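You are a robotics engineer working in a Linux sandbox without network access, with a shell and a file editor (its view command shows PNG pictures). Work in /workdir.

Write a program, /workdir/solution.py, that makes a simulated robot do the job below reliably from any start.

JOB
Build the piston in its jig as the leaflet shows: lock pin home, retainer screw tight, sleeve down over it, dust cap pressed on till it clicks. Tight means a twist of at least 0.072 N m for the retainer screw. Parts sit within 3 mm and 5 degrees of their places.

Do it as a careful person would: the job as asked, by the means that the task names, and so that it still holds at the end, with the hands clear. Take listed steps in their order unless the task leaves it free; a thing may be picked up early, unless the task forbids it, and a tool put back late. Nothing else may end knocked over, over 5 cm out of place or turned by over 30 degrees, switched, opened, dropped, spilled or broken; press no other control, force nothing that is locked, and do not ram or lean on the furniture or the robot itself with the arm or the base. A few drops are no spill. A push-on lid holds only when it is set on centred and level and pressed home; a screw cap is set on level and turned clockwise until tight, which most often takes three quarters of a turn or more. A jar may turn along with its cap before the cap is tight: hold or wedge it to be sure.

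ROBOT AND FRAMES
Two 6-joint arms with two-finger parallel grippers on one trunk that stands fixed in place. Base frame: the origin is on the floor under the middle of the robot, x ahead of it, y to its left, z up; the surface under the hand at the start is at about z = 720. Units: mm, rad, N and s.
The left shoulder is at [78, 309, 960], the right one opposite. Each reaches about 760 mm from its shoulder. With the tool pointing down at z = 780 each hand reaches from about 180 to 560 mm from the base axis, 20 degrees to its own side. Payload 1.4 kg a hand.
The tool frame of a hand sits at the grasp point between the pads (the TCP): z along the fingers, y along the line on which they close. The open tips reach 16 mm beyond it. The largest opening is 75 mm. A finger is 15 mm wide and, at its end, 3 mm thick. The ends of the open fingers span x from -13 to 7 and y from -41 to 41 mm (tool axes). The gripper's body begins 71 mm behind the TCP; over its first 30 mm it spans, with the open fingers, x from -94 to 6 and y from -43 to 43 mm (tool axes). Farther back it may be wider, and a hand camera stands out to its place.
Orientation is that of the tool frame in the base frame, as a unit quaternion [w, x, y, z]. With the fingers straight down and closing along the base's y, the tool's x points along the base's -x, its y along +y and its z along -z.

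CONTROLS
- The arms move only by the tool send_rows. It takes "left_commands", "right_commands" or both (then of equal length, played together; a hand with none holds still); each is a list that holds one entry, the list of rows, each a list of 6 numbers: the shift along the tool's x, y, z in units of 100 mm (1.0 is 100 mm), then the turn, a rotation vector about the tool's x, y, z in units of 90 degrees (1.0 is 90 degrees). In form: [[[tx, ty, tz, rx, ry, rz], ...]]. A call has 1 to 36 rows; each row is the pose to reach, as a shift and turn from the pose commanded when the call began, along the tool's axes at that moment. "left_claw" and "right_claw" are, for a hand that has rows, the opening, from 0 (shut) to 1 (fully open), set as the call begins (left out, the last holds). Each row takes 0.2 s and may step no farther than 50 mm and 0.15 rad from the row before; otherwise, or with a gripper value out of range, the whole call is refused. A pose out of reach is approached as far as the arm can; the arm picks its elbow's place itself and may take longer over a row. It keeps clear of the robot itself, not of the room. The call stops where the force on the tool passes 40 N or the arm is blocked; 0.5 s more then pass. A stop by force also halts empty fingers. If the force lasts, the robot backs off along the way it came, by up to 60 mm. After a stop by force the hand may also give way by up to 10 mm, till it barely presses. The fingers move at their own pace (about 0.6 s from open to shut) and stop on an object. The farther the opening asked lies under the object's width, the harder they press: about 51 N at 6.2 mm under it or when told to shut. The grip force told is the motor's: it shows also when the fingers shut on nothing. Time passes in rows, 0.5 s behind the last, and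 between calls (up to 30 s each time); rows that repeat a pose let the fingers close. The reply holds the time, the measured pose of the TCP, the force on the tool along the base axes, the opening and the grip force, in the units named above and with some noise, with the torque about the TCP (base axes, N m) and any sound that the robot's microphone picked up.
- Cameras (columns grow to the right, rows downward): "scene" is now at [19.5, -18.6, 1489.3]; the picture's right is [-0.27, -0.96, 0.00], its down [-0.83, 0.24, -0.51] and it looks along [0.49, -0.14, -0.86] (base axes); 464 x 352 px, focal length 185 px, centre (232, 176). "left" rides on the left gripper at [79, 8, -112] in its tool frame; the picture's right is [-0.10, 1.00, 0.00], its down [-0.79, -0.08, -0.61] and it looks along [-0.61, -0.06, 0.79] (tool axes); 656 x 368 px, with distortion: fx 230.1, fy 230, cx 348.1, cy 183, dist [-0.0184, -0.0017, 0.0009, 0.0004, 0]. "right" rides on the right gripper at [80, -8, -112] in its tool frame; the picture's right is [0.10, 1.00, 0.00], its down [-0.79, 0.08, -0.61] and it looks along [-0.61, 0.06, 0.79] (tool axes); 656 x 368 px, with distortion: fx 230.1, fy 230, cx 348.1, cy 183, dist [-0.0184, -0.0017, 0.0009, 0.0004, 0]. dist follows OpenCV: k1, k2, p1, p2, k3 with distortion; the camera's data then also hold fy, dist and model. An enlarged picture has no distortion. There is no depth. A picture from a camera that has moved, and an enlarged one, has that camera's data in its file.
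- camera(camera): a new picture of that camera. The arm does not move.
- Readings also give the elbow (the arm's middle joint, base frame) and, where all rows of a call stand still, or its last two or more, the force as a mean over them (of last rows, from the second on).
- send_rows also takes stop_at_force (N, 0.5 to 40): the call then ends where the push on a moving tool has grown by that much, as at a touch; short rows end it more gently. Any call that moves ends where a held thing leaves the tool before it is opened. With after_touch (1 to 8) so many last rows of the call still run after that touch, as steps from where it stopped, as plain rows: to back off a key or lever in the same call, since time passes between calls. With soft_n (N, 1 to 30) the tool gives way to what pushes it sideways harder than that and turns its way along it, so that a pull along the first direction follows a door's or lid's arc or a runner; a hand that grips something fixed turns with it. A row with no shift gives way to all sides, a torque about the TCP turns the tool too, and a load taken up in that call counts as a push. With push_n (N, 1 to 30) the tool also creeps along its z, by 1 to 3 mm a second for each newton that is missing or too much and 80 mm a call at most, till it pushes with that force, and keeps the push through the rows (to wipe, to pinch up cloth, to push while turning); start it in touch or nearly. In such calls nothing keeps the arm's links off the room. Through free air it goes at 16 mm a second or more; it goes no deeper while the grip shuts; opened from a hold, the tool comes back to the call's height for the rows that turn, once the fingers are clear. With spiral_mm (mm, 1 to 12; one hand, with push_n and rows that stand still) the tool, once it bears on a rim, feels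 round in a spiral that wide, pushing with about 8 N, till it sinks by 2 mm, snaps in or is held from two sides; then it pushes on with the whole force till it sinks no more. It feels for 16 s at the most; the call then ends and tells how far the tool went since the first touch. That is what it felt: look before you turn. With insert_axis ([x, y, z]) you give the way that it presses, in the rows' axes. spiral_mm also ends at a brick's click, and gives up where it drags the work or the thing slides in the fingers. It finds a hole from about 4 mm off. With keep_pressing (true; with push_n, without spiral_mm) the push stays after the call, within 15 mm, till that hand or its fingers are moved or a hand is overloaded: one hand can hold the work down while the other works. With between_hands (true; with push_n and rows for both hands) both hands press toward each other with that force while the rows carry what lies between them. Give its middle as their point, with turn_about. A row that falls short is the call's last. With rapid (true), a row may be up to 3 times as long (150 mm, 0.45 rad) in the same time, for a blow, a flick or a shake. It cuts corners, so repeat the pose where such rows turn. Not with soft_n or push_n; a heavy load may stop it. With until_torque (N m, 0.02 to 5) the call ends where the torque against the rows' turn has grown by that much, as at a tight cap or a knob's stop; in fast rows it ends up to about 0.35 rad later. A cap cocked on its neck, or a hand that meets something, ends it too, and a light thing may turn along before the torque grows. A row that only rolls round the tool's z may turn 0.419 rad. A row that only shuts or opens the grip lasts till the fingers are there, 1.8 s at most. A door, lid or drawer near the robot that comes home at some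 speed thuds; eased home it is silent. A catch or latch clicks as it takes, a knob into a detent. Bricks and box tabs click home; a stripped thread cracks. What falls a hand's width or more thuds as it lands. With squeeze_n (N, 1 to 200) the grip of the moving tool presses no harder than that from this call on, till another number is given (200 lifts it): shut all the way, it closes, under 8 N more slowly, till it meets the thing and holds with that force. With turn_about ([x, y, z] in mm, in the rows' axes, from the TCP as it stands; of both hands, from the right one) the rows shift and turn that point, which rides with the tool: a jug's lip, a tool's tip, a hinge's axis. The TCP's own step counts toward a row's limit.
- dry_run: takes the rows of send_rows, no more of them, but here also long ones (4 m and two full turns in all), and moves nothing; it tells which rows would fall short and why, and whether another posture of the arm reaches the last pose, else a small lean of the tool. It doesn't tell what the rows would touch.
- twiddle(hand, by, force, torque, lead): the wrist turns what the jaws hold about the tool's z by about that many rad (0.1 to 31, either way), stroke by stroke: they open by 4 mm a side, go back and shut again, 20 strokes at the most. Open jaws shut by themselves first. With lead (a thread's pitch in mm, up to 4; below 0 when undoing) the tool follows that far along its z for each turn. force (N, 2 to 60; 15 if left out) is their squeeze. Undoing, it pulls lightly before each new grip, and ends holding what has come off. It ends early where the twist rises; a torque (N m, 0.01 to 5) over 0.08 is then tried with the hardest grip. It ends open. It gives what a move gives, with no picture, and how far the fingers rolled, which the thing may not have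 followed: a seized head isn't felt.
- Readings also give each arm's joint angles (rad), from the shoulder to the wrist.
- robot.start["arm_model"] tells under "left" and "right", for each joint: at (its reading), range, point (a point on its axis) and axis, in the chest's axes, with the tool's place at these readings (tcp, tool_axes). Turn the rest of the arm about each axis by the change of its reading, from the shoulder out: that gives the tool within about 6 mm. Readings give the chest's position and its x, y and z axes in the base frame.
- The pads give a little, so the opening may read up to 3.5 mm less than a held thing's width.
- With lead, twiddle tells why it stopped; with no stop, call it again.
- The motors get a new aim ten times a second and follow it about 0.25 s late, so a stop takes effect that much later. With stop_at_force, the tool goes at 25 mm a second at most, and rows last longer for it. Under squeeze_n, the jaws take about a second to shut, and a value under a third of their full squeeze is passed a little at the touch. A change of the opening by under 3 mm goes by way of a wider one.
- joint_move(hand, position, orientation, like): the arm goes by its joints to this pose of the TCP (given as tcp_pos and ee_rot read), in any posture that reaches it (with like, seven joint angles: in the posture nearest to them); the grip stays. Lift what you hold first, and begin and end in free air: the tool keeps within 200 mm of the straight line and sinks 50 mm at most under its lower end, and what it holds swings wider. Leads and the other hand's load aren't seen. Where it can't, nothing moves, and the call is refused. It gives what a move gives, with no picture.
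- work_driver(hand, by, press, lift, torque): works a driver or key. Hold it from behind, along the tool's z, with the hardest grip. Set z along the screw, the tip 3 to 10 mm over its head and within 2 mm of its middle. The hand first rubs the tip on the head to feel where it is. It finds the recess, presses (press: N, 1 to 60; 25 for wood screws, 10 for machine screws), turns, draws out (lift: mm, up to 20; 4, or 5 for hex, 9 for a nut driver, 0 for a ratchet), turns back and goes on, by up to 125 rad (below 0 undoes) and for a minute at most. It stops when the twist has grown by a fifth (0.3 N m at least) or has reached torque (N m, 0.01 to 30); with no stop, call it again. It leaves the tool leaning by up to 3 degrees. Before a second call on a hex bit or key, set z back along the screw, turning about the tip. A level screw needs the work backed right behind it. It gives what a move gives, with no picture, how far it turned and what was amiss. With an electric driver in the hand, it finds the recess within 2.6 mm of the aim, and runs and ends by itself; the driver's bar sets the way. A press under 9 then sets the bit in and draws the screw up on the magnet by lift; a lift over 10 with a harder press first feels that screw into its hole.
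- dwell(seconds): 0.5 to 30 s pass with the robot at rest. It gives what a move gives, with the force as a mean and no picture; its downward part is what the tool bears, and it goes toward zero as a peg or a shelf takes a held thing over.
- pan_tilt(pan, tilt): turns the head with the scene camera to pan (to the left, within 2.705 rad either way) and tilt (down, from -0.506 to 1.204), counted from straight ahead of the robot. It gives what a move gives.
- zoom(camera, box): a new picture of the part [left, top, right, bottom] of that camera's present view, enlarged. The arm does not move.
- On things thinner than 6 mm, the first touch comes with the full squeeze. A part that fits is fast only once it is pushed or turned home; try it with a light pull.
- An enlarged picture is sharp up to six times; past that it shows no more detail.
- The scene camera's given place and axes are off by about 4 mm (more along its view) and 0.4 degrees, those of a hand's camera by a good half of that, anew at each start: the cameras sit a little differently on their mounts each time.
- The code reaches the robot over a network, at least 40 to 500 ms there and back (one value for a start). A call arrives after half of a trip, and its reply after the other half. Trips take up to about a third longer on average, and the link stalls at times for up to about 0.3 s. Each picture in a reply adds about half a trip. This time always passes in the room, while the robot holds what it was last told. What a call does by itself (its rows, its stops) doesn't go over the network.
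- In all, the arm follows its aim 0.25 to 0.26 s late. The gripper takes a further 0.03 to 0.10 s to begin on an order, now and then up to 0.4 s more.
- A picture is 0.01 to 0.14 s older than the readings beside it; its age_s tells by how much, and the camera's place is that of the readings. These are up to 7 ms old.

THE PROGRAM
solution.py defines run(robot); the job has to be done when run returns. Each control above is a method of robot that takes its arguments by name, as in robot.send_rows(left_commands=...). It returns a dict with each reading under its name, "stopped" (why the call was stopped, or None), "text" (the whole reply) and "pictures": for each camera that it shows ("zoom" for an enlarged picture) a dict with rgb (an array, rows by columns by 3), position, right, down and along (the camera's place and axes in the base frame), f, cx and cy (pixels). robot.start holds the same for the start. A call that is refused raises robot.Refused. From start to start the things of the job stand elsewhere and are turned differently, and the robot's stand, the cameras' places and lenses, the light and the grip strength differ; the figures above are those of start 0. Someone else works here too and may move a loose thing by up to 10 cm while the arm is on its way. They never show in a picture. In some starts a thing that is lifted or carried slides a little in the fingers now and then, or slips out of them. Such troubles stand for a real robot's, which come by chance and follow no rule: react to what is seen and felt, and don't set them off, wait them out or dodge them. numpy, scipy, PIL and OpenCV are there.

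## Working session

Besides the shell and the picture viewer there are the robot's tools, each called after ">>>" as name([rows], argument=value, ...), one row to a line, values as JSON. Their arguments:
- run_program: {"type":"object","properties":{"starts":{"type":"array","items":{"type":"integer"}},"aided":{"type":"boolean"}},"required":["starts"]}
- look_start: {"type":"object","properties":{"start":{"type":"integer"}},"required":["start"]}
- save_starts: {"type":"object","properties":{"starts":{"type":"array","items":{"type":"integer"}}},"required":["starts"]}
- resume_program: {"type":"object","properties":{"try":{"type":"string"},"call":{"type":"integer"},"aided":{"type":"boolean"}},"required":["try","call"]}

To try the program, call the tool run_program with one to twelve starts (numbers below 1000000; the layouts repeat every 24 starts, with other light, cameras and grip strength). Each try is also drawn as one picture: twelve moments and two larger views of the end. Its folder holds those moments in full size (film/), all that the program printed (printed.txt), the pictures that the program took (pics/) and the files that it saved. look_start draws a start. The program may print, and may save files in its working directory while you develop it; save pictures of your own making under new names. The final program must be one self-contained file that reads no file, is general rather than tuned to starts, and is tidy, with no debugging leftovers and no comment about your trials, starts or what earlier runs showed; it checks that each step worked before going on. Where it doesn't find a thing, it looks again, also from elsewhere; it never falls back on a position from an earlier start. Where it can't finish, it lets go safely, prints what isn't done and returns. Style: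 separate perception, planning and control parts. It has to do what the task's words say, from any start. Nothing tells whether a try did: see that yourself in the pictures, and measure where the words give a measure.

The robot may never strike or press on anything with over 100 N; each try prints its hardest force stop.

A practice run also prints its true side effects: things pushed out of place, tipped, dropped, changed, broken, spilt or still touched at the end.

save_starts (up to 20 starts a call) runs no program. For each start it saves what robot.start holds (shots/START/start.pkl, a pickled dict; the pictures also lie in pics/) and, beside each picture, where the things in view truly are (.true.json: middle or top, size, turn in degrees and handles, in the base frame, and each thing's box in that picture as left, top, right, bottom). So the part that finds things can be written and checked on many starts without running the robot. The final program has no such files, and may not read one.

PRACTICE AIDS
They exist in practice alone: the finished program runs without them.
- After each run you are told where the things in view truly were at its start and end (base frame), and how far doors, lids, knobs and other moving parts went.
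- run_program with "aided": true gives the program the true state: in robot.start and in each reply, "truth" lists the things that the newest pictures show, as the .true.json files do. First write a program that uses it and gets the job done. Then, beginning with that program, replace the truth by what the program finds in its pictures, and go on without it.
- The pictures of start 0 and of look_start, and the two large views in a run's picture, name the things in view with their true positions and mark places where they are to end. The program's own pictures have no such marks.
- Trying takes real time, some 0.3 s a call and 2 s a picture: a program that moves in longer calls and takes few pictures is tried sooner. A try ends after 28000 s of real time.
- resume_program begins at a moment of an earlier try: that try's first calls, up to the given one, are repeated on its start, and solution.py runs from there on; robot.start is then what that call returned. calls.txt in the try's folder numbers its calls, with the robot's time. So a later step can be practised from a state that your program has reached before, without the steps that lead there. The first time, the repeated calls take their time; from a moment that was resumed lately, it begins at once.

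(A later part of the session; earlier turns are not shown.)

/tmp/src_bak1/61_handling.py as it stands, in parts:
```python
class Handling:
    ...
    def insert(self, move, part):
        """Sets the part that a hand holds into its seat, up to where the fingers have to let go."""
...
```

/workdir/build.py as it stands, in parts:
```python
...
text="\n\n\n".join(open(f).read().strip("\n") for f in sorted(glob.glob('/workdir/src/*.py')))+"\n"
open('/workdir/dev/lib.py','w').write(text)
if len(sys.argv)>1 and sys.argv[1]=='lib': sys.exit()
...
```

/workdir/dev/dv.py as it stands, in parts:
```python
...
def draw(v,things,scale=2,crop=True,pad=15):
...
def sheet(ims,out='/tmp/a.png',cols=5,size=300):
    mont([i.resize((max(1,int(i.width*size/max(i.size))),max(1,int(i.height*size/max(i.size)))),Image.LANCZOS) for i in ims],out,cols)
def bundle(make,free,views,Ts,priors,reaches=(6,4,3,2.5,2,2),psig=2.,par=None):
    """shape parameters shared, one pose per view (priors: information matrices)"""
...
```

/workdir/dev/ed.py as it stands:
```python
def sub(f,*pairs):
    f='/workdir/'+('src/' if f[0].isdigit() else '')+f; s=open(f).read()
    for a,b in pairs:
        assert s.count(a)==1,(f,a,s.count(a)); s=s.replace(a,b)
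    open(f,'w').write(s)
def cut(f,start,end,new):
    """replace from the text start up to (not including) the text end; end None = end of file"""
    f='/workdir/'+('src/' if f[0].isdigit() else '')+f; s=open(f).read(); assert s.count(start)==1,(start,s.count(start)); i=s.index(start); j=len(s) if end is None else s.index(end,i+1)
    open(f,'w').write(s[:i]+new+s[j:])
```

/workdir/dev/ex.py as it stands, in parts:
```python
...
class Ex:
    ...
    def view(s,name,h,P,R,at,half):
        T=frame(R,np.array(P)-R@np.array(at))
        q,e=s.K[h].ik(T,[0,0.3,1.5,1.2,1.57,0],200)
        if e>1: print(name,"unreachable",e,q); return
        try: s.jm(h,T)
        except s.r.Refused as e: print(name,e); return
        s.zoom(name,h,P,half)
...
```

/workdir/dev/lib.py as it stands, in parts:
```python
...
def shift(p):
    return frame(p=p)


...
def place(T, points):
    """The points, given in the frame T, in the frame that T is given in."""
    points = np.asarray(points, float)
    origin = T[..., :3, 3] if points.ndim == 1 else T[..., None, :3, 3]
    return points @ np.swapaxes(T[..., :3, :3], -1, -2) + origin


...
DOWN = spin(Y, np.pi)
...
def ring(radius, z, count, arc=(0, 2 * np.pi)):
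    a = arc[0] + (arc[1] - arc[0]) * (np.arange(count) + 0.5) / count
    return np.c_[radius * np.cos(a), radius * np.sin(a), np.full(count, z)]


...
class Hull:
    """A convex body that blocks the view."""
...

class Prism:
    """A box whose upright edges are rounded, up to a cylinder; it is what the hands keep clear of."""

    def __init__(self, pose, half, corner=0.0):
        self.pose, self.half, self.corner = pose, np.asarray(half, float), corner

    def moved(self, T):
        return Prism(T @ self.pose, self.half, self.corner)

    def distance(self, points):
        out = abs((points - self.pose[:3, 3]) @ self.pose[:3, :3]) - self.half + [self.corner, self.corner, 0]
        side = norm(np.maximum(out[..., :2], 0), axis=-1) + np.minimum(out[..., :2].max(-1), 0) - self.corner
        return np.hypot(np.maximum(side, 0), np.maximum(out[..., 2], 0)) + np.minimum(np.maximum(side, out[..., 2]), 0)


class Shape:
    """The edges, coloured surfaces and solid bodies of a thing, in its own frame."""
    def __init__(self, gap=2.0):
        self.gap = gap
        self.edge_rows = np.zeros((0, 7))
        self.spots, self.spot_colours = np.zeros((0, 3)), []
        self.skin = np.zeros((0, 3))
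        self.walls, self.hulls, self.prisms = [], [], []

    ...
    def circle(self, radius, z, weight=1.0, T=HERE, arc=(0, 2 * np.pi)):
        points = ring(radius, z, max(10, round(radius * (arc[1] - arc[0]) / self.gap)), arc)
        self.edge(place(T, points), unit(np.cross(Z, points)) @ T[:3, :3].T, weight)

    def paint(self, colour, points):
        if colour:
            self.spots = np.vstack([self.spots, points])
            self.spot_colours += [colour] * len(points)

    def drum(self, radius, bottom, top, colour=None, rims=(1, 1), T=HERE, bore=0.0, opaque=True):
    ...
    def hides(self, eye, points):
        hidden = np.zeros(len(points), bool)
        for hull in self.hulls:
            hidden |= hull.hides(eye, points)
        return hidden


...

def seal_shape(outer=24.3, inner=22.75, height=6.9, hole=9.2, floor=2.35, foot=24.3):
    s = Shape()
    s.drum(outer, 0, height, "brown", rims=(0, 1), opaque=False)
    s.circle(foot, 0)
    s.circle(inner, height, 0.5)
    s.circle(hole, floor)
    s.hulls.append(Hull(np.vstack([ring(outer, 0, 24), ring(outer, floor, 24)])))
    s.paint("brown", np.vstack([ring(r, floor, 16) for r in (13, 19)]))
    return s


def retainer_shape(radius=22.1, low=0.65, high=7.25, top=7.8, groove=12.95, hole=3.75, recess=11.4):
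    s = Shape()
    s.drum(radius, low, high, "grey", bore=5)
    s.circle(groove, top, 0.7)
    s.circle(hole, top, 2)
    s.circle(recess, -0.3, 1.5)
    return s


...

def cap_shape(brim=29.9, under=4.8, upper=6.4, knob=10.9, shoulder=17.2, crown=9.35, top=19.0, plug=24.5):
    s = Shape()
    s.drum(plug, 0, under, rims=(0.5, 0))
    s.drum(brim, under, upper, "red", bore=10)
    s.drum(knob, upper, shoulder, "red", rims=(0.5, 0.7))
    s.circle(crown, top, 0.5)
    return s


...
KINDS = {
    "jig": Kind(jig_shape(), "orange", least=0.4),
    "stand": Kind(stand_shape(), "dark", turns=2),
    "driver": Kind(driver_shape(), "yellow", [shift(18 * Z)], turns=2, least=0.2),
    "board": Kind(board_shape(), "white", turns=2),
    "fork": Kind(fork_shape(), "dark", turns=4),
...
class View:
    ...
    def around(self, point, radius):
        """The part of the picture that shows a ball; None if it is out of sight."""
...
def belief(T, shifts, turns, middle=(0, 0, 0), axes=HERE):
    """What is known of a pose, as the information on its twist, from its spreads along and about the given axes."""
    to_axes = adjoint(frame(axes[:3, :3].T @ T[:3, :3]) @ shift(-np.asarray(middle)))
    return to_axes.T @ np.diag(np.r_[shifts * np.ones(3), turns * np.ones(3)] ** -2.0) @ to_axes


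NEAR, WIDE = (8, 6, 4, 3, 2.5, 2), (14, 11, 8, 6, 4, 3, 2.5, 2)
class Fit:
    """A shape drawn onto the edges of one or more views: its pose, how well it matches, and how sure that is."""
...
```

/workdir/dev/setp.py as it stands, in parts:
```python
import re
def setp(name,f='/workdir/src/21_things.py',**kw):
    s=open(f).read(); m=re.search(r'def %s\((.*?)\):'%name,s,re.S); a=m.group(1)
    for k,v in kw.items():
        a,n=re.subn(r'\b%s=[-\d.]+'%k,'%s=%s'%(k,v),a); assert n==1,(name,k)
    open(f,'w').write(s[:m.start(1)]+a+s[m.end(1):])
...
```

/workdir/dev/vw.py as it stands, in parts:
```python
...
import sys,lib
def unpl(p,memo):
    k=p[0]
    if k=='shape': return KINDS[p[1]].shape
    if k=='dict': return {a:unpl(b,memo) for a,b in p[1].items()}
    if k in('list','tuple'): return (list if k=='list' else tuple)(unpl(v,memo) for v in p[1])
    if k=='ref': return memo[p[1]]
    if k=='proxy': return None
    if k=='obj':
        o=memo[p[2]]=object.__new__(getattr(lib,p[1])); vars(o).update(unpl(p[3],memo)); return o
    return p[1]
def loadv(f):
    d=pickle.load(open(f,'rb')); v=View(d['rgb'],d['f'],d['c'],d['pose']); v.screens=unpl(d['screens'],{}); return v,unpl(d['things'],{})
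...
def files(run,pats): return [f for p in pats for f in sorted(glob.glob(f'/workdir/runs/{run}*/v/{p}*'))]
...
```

View /tmp/a.png

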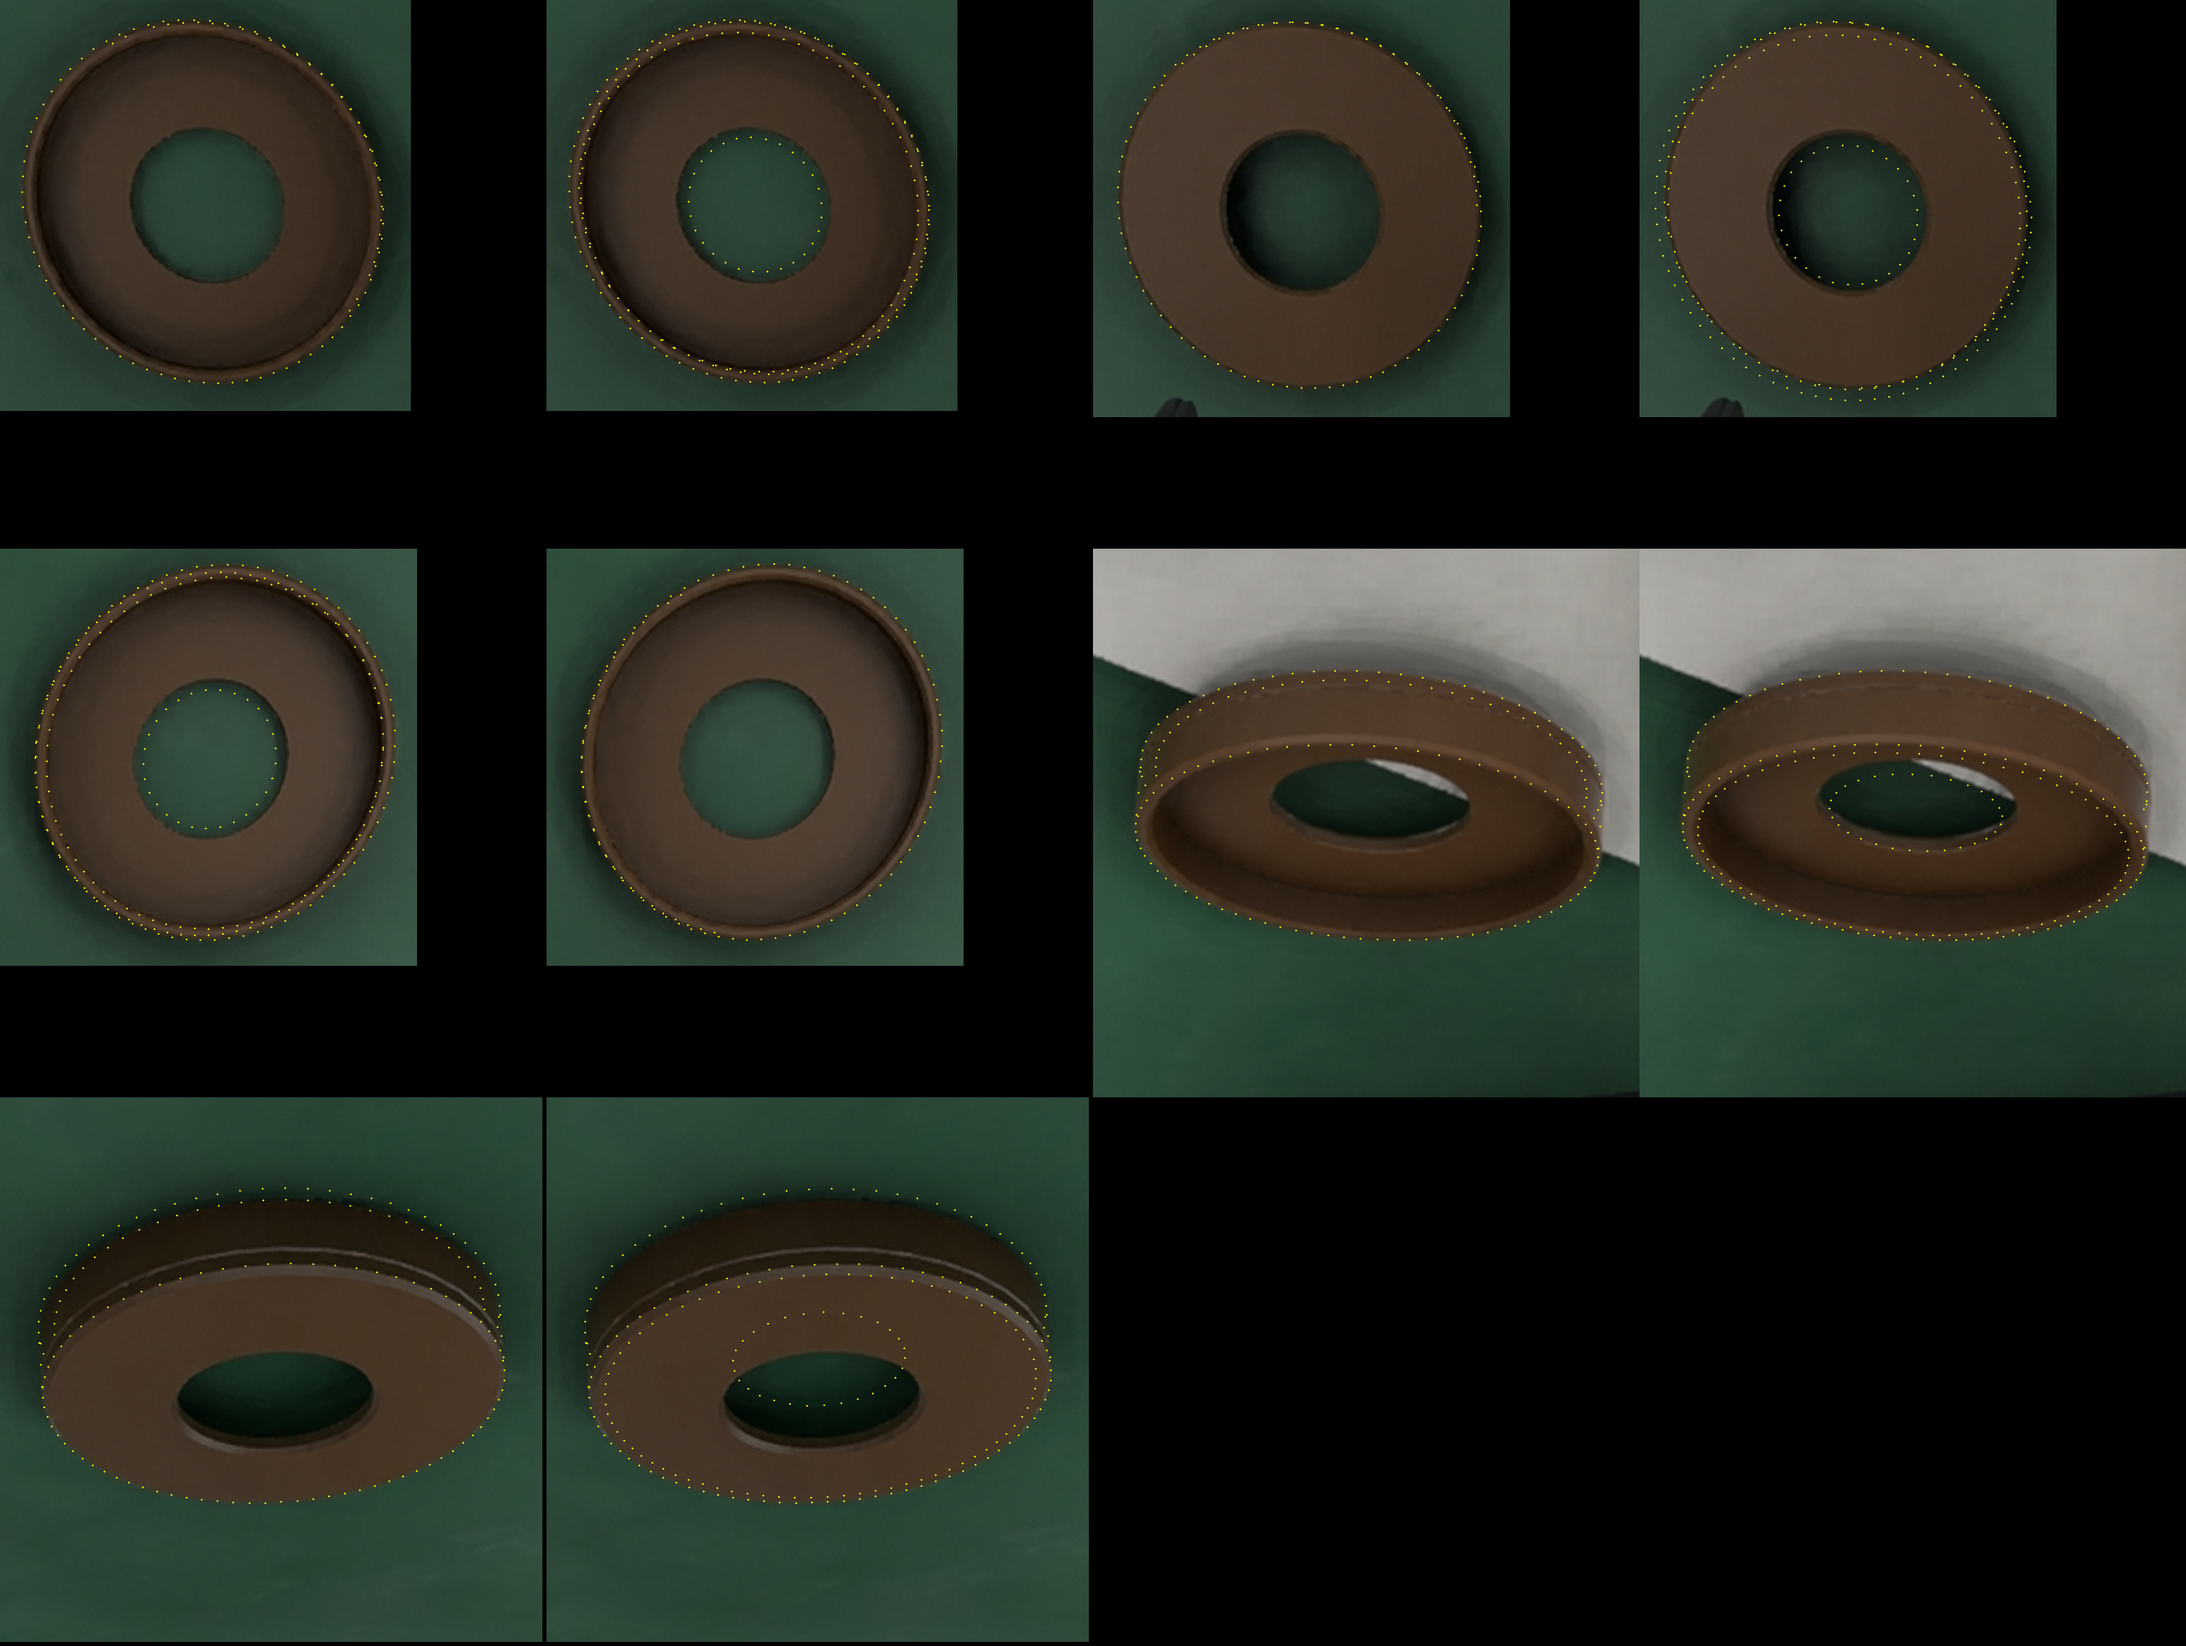

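```bash
cd /workdir; cp -r src /tmp/src_028; cat dev/ed.py; cat > /tmp/p1.py <<'E'
import sys; sys.path.insert(0,'/workdir/dev')
from ed import *
sub('20_shapes.py',('''class Prism:
''','''class Tube:
    """A thin wall round the z axis that blocks the view."""

    def __init__(self, radius, bottom, top):
        self.radius, self.bottom, self.top = radius, bottom, top

    def hides(self, eye, points):
        ways = eye - points
        a, b = (ways[:, :2] ** 2).sum(1) + 1e-9, (ways[:, :2] * points[:, :2]).sum(1)
        square = b ** 2 - a * ((points[:, :2] ** 2).sum(1) - self.radius ** 2)
        t = (np.outer([-1, 1], np.sqrt(abs(square))) - b) / a
        heights = points[:, 2] + t * ways[:, 2]
        return (square > 0) & ((t > 0) & (heights > self.bottom) & (heights < self.top)).any(0)


class Prism:
'''),
("self.walls, self.hulls, self.prisms = [], [], []","self.walls, self.hulls, self.tubes, self.prisms = [], [], [], []"),
('''        for hull in self.hulls:
            hidden |= hull.hides(eye, points)''','''        for body in self.hulls + self.tubes:
            hidden |= body.hides(eye, points)'''))
cut('21_things.py','def seal_shape','def retainer_shape','''def seal_shape(outer=24.3, inner=22.5, height=6.9, hole=10.5, floor=2.35, foot=24.0, lip=6.9, hole_under=10.5):
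    s = Shape()
    s.drum(outer, 0, height, "brown", rims=(0, 1), opaque=False)
    s.circle(foot, 0)
    s.circle(hole_under, 0)
    s.circle(inner, lip)
    s.circle(hole, floor)
    s.hulls.append(Hull(np.vstack([ring(foot, 0, 24), ring(foot, floor, 24)])))
    s.tubes.append(Tube((outer + inner) / 2, 0.4, height - 0.4))
    s.paint("brown", np.vstack([ring(r, z, 16) for r in (13, 19) for z in (0, floor)]))
    return s


''')
sub('21_things.py',('''crown=9.35, top=19.0, plug=24.5):
    s = Shape()
    s.drum(plug, 0, under, rims=(0.5, 0))
''','''crown=9.35, top=19.0, plug=24.5, face=23.3, bevel=1.2, base=0.0):
    s = Shape()
    s.drum(plug, bevel, under, rims=(0.6, 0))
    s.circle(face, base, 0.6)
    s.paint("red", ring(15, 0, 12))
    s.skin = np.vstack([s.skin, ring(face, 0, 12)])
'''))
E
python3 /tmp/p1.py; python3 build.py lib; cd dev; cat > t31.py <<'E'
from vw import *
import lib
k=KINDS['seal']; V=[];Ts=[];P=[]
def add(run,pat,flip=None,rot=.05):
    for f in files(run,[pat]):
        v,th=loadv(f); T=th[0][1] if 'ex_' in f or 'st_' in f else th[-1][1]; mid=place(T,k.middle); v.screens=[s for s in v.screens if s[0] is not k.shape]
        v=v.around(mid,33)
        if v is None: continue
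        if flip is not None and (T[2,2]<0)!=flip: T=T@shift(k.middle)@DOWN@shift(-k.middle)
        T=Fit([v],k.shape,T,belief(T,8,rot,k.middle),WIDE).pose
        V.append(v);Ts.append(T);P.append(belief(T,3,rot,k.middle))
for p,fl in (('*c311_st*',0),('*c275_st*',1),('*c414_st*',0),('*c250_ex*',0),('*c277_ex*',1),('*c248_st*',0),('*c350_st*',1),('*c352_ex*',1),('*c313_ex*',0),('*c451_st*',1)): add('028_start2',p,bool(fl))
n=len(V)
for r in ('028_start4','028_start10','027_start9','027_start4'): add(r,'*ex_seal*',rot=.02)
par,Ts=bundle(lib.seal_shape,['inner','height','hole','foot','lip','hole_under','floor'],V,Ts,P)
sh=lib.seal_shape(**par)
sheet([draw(v,[(sh,T)],2,True,8) for v,T in zip(V,Ts)][:15],cols=5,size=260)
E
python3 t31.py
```

```text
def sub(f,*pairs):
    f='/workdir/'+('src/' if f[0].isdigit() else '')+f; s=open(f).read()
    for a,b in pairs:
        assert s.count(a)==1,(f,a,s.count(a)); s=s.replace(a,b)
    open(f,'w').write(s)
def cut(f,start,end,new):
    """replace from the text start up to (not including) the text end; end None = end of file"""
    f='/workdir/'+('src/' if f[0].isdigit() else '')+f; s=open(f).read(); assert s.count(start)==1,(start,s.count(start)); i=s.index(start); j=len(s) if end is None else s.index(end,i+1)
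    open(f,'w').write(s[:i]+new+s[j:])Traceback (most recent call last):
  File "/workdir/dev/t31.py", line 12, in <module>
    for p,fl in (('*c311_st*',0),('*c275_st*',1),('*c414_st*',0),('*c250_ex*',0),('*c277_ex*',1),('*c248_st*',0),('*c350_st*',1),('*c352_ex*',1),('*c313_ex*',0),('*c451_st*',1)): add('028_start2',p,bool(fl))
                                                                                                                                                                                   ~~~^^^^^^^^^^^^^^^^^^^^^^^^^
  File "/workdir/dev/t31.py", line 10, in add
    T=Fit([v],k.shape,T,belief(T,8,rot,k.middle),WIDE).pose
      ~~~^^^^^^^^^^^^^^^^^^^^^^^^^^^^^^^^^^^^^^^^^^^^^
  File "/workdir/dev/lib.py", line 1077, in __init__
    matches = [m for m in (self.match(view, shape, T, reach) for view in views) if m]
                          ^^^^^^^^^^^^^^^^^^^^^^^^^^^^^^^^^^^^^^^^^^^^^^^^^^^^^
  File "/workdir/dev/lib.py", line 1077, in <genexpr>
    matches = [m for m in (self.match(view, shape, T, reach) for view in views) if m]
                           ~~~~~~~~~~^^^^^^^^^^^^^^^^^^^^^^^
  File "/workdir/dev/lib.py", line 1090, in match
    points, uv, normals, weights, ok = view.outline(shape, T)
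                                       ~~~~~~~~~~~~^^^^^^^^^^
  File "/workdir/dev/lib.py", line 986, in outline
    in_sight = self.inside(uv) & ~self.screened(place(T, points), shape)
                                  ~~~~~~~~~~~~~^^^^^^^^^^^^^^^^^^^^^^^^^
  File "/workdir/dev/lib.py", line 962, in screened
    hidden |= shape.hides(place(back, self.eye), place(back, points))
              ~~~~~~~~~~~^^^^^^^^^^^^^^^^^^^^^^^^^^^^^^^^^^^^^^^^^^^^
  File "/workdir/dev/lib.py", line 267, in hides
    for body in self.hulls + self.tubes:
                             ^^^^^^^^^^
AttributeError: 'Shape' object has no attribute 'tubes'
```

View /tmp/a.png

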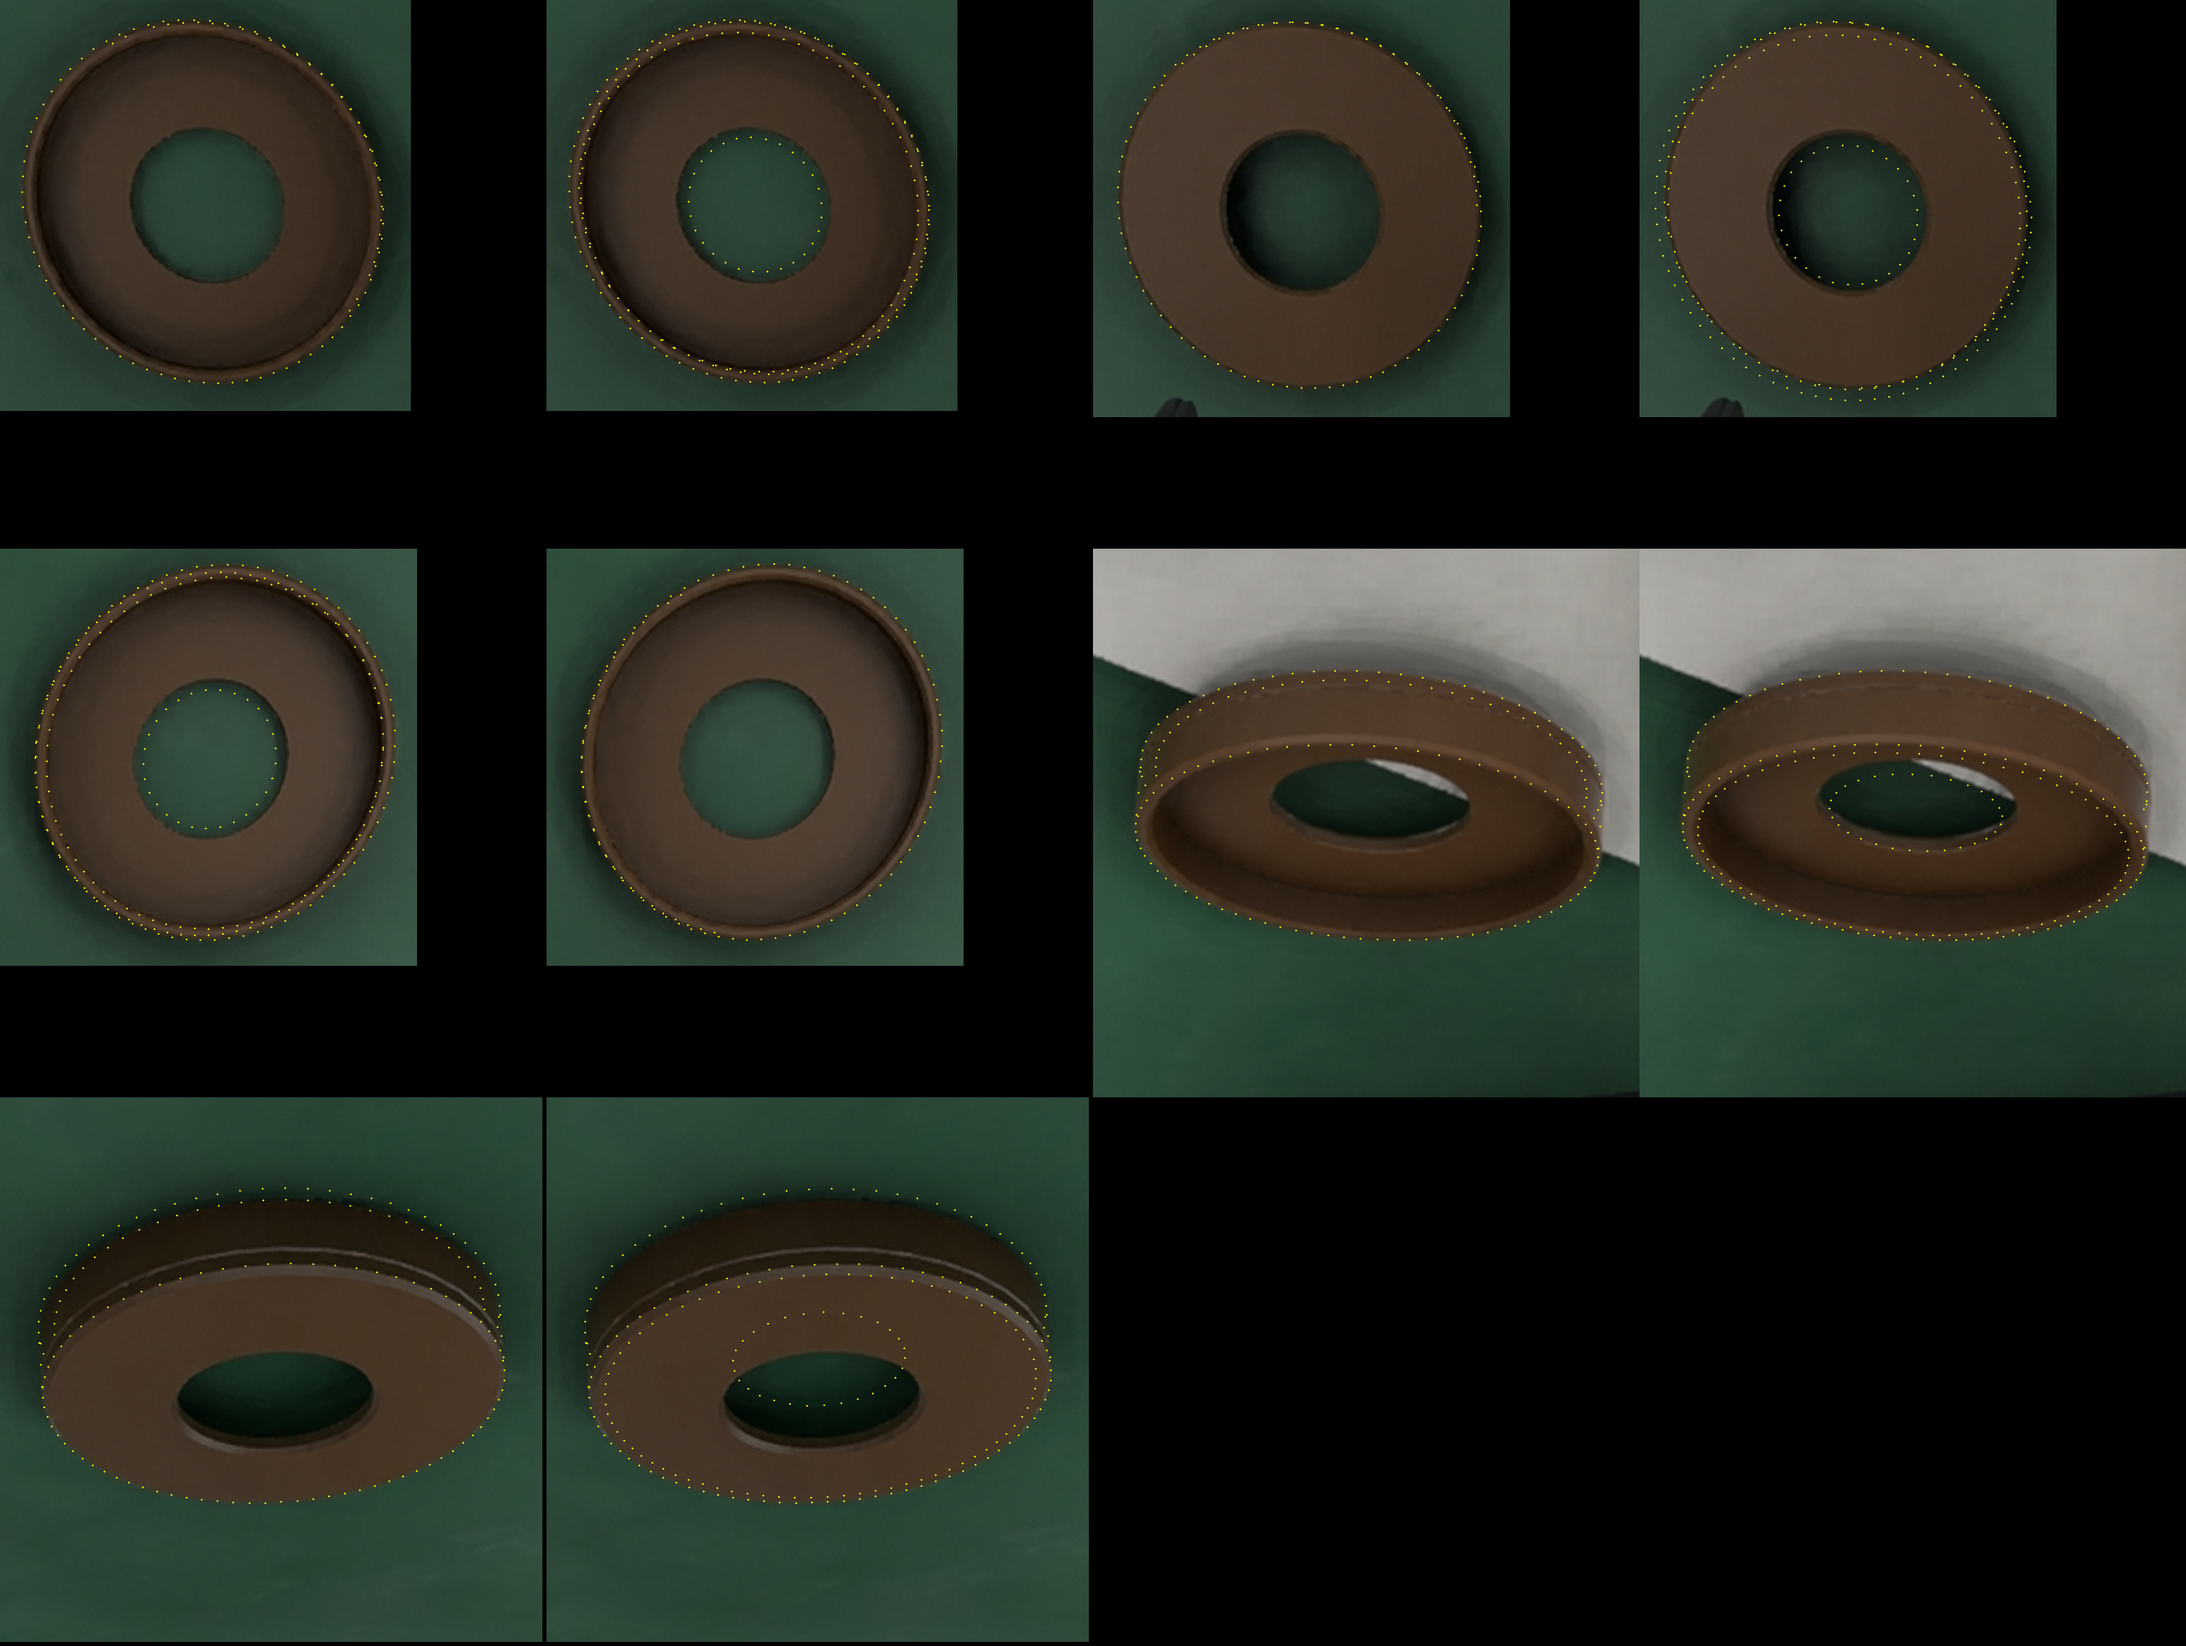

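```bash
cd /workdir/dev; sed -i "s/^def unpl(p,memo):/Shape.tubes=[]\ndef unpl(p,memo):/" vw.py; python3 t31.py && python3 -c "
from PIL import Image; print(Image.open('/tmp/a.png').size)"
```

```text
seal_shape inner=22.67, height=6.15, hole=10.50, foot=24.13, lip=6.03, hole_under=10.26, floor=1.47 
  sd [0.04 0.1  0.05 0.06 0.1  0.06 0.13] edges [0.67 0.81 0.69 0.7  0.7  0.68 0.79 0.69 0.59 0.8  0.8  0.79 0.81 0.8 ]
(1300, 780)
```

```bash
cd /workdir; ls; wc -l src/*.py; ls runs | tail -30
```

```text
build.py
dev
pics
runs
shots
solution.py
src
start0
    22 src/00_head.py
   109 src/10_geometry.py
   134 src/20_shapes.py
   184 src/21_things.py
    77 src/22_kinematics.py
   235 src/23_parts.py
   101 src/24_arm_model.py
   242 src/30_vision.py
   110 src/31_find.py
   261 src/32_eyes.py
   153 src/40_planner.py
   226 src/41_grasps.py
   271 src/50_arm.py
   111 src/60_cell.py
   101 src/61_handling.py
   176 src/62_fitting.py
    97 src/70_job.py
  2610 total
015_start3
015_start4
015_start5
015_start6
015_start7
015_start8
015_start9
016_start4
017_start0
018_start0
019_start4
020_start0
021_start0
022_start0
023_start0
024_start0
025_start0
026_start0
026_start3
026_start6
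026_start9
027_start1
027_start10
027_start4
027_start9
028_start1
028_start10
028_start2
028_start4
029_start0
```

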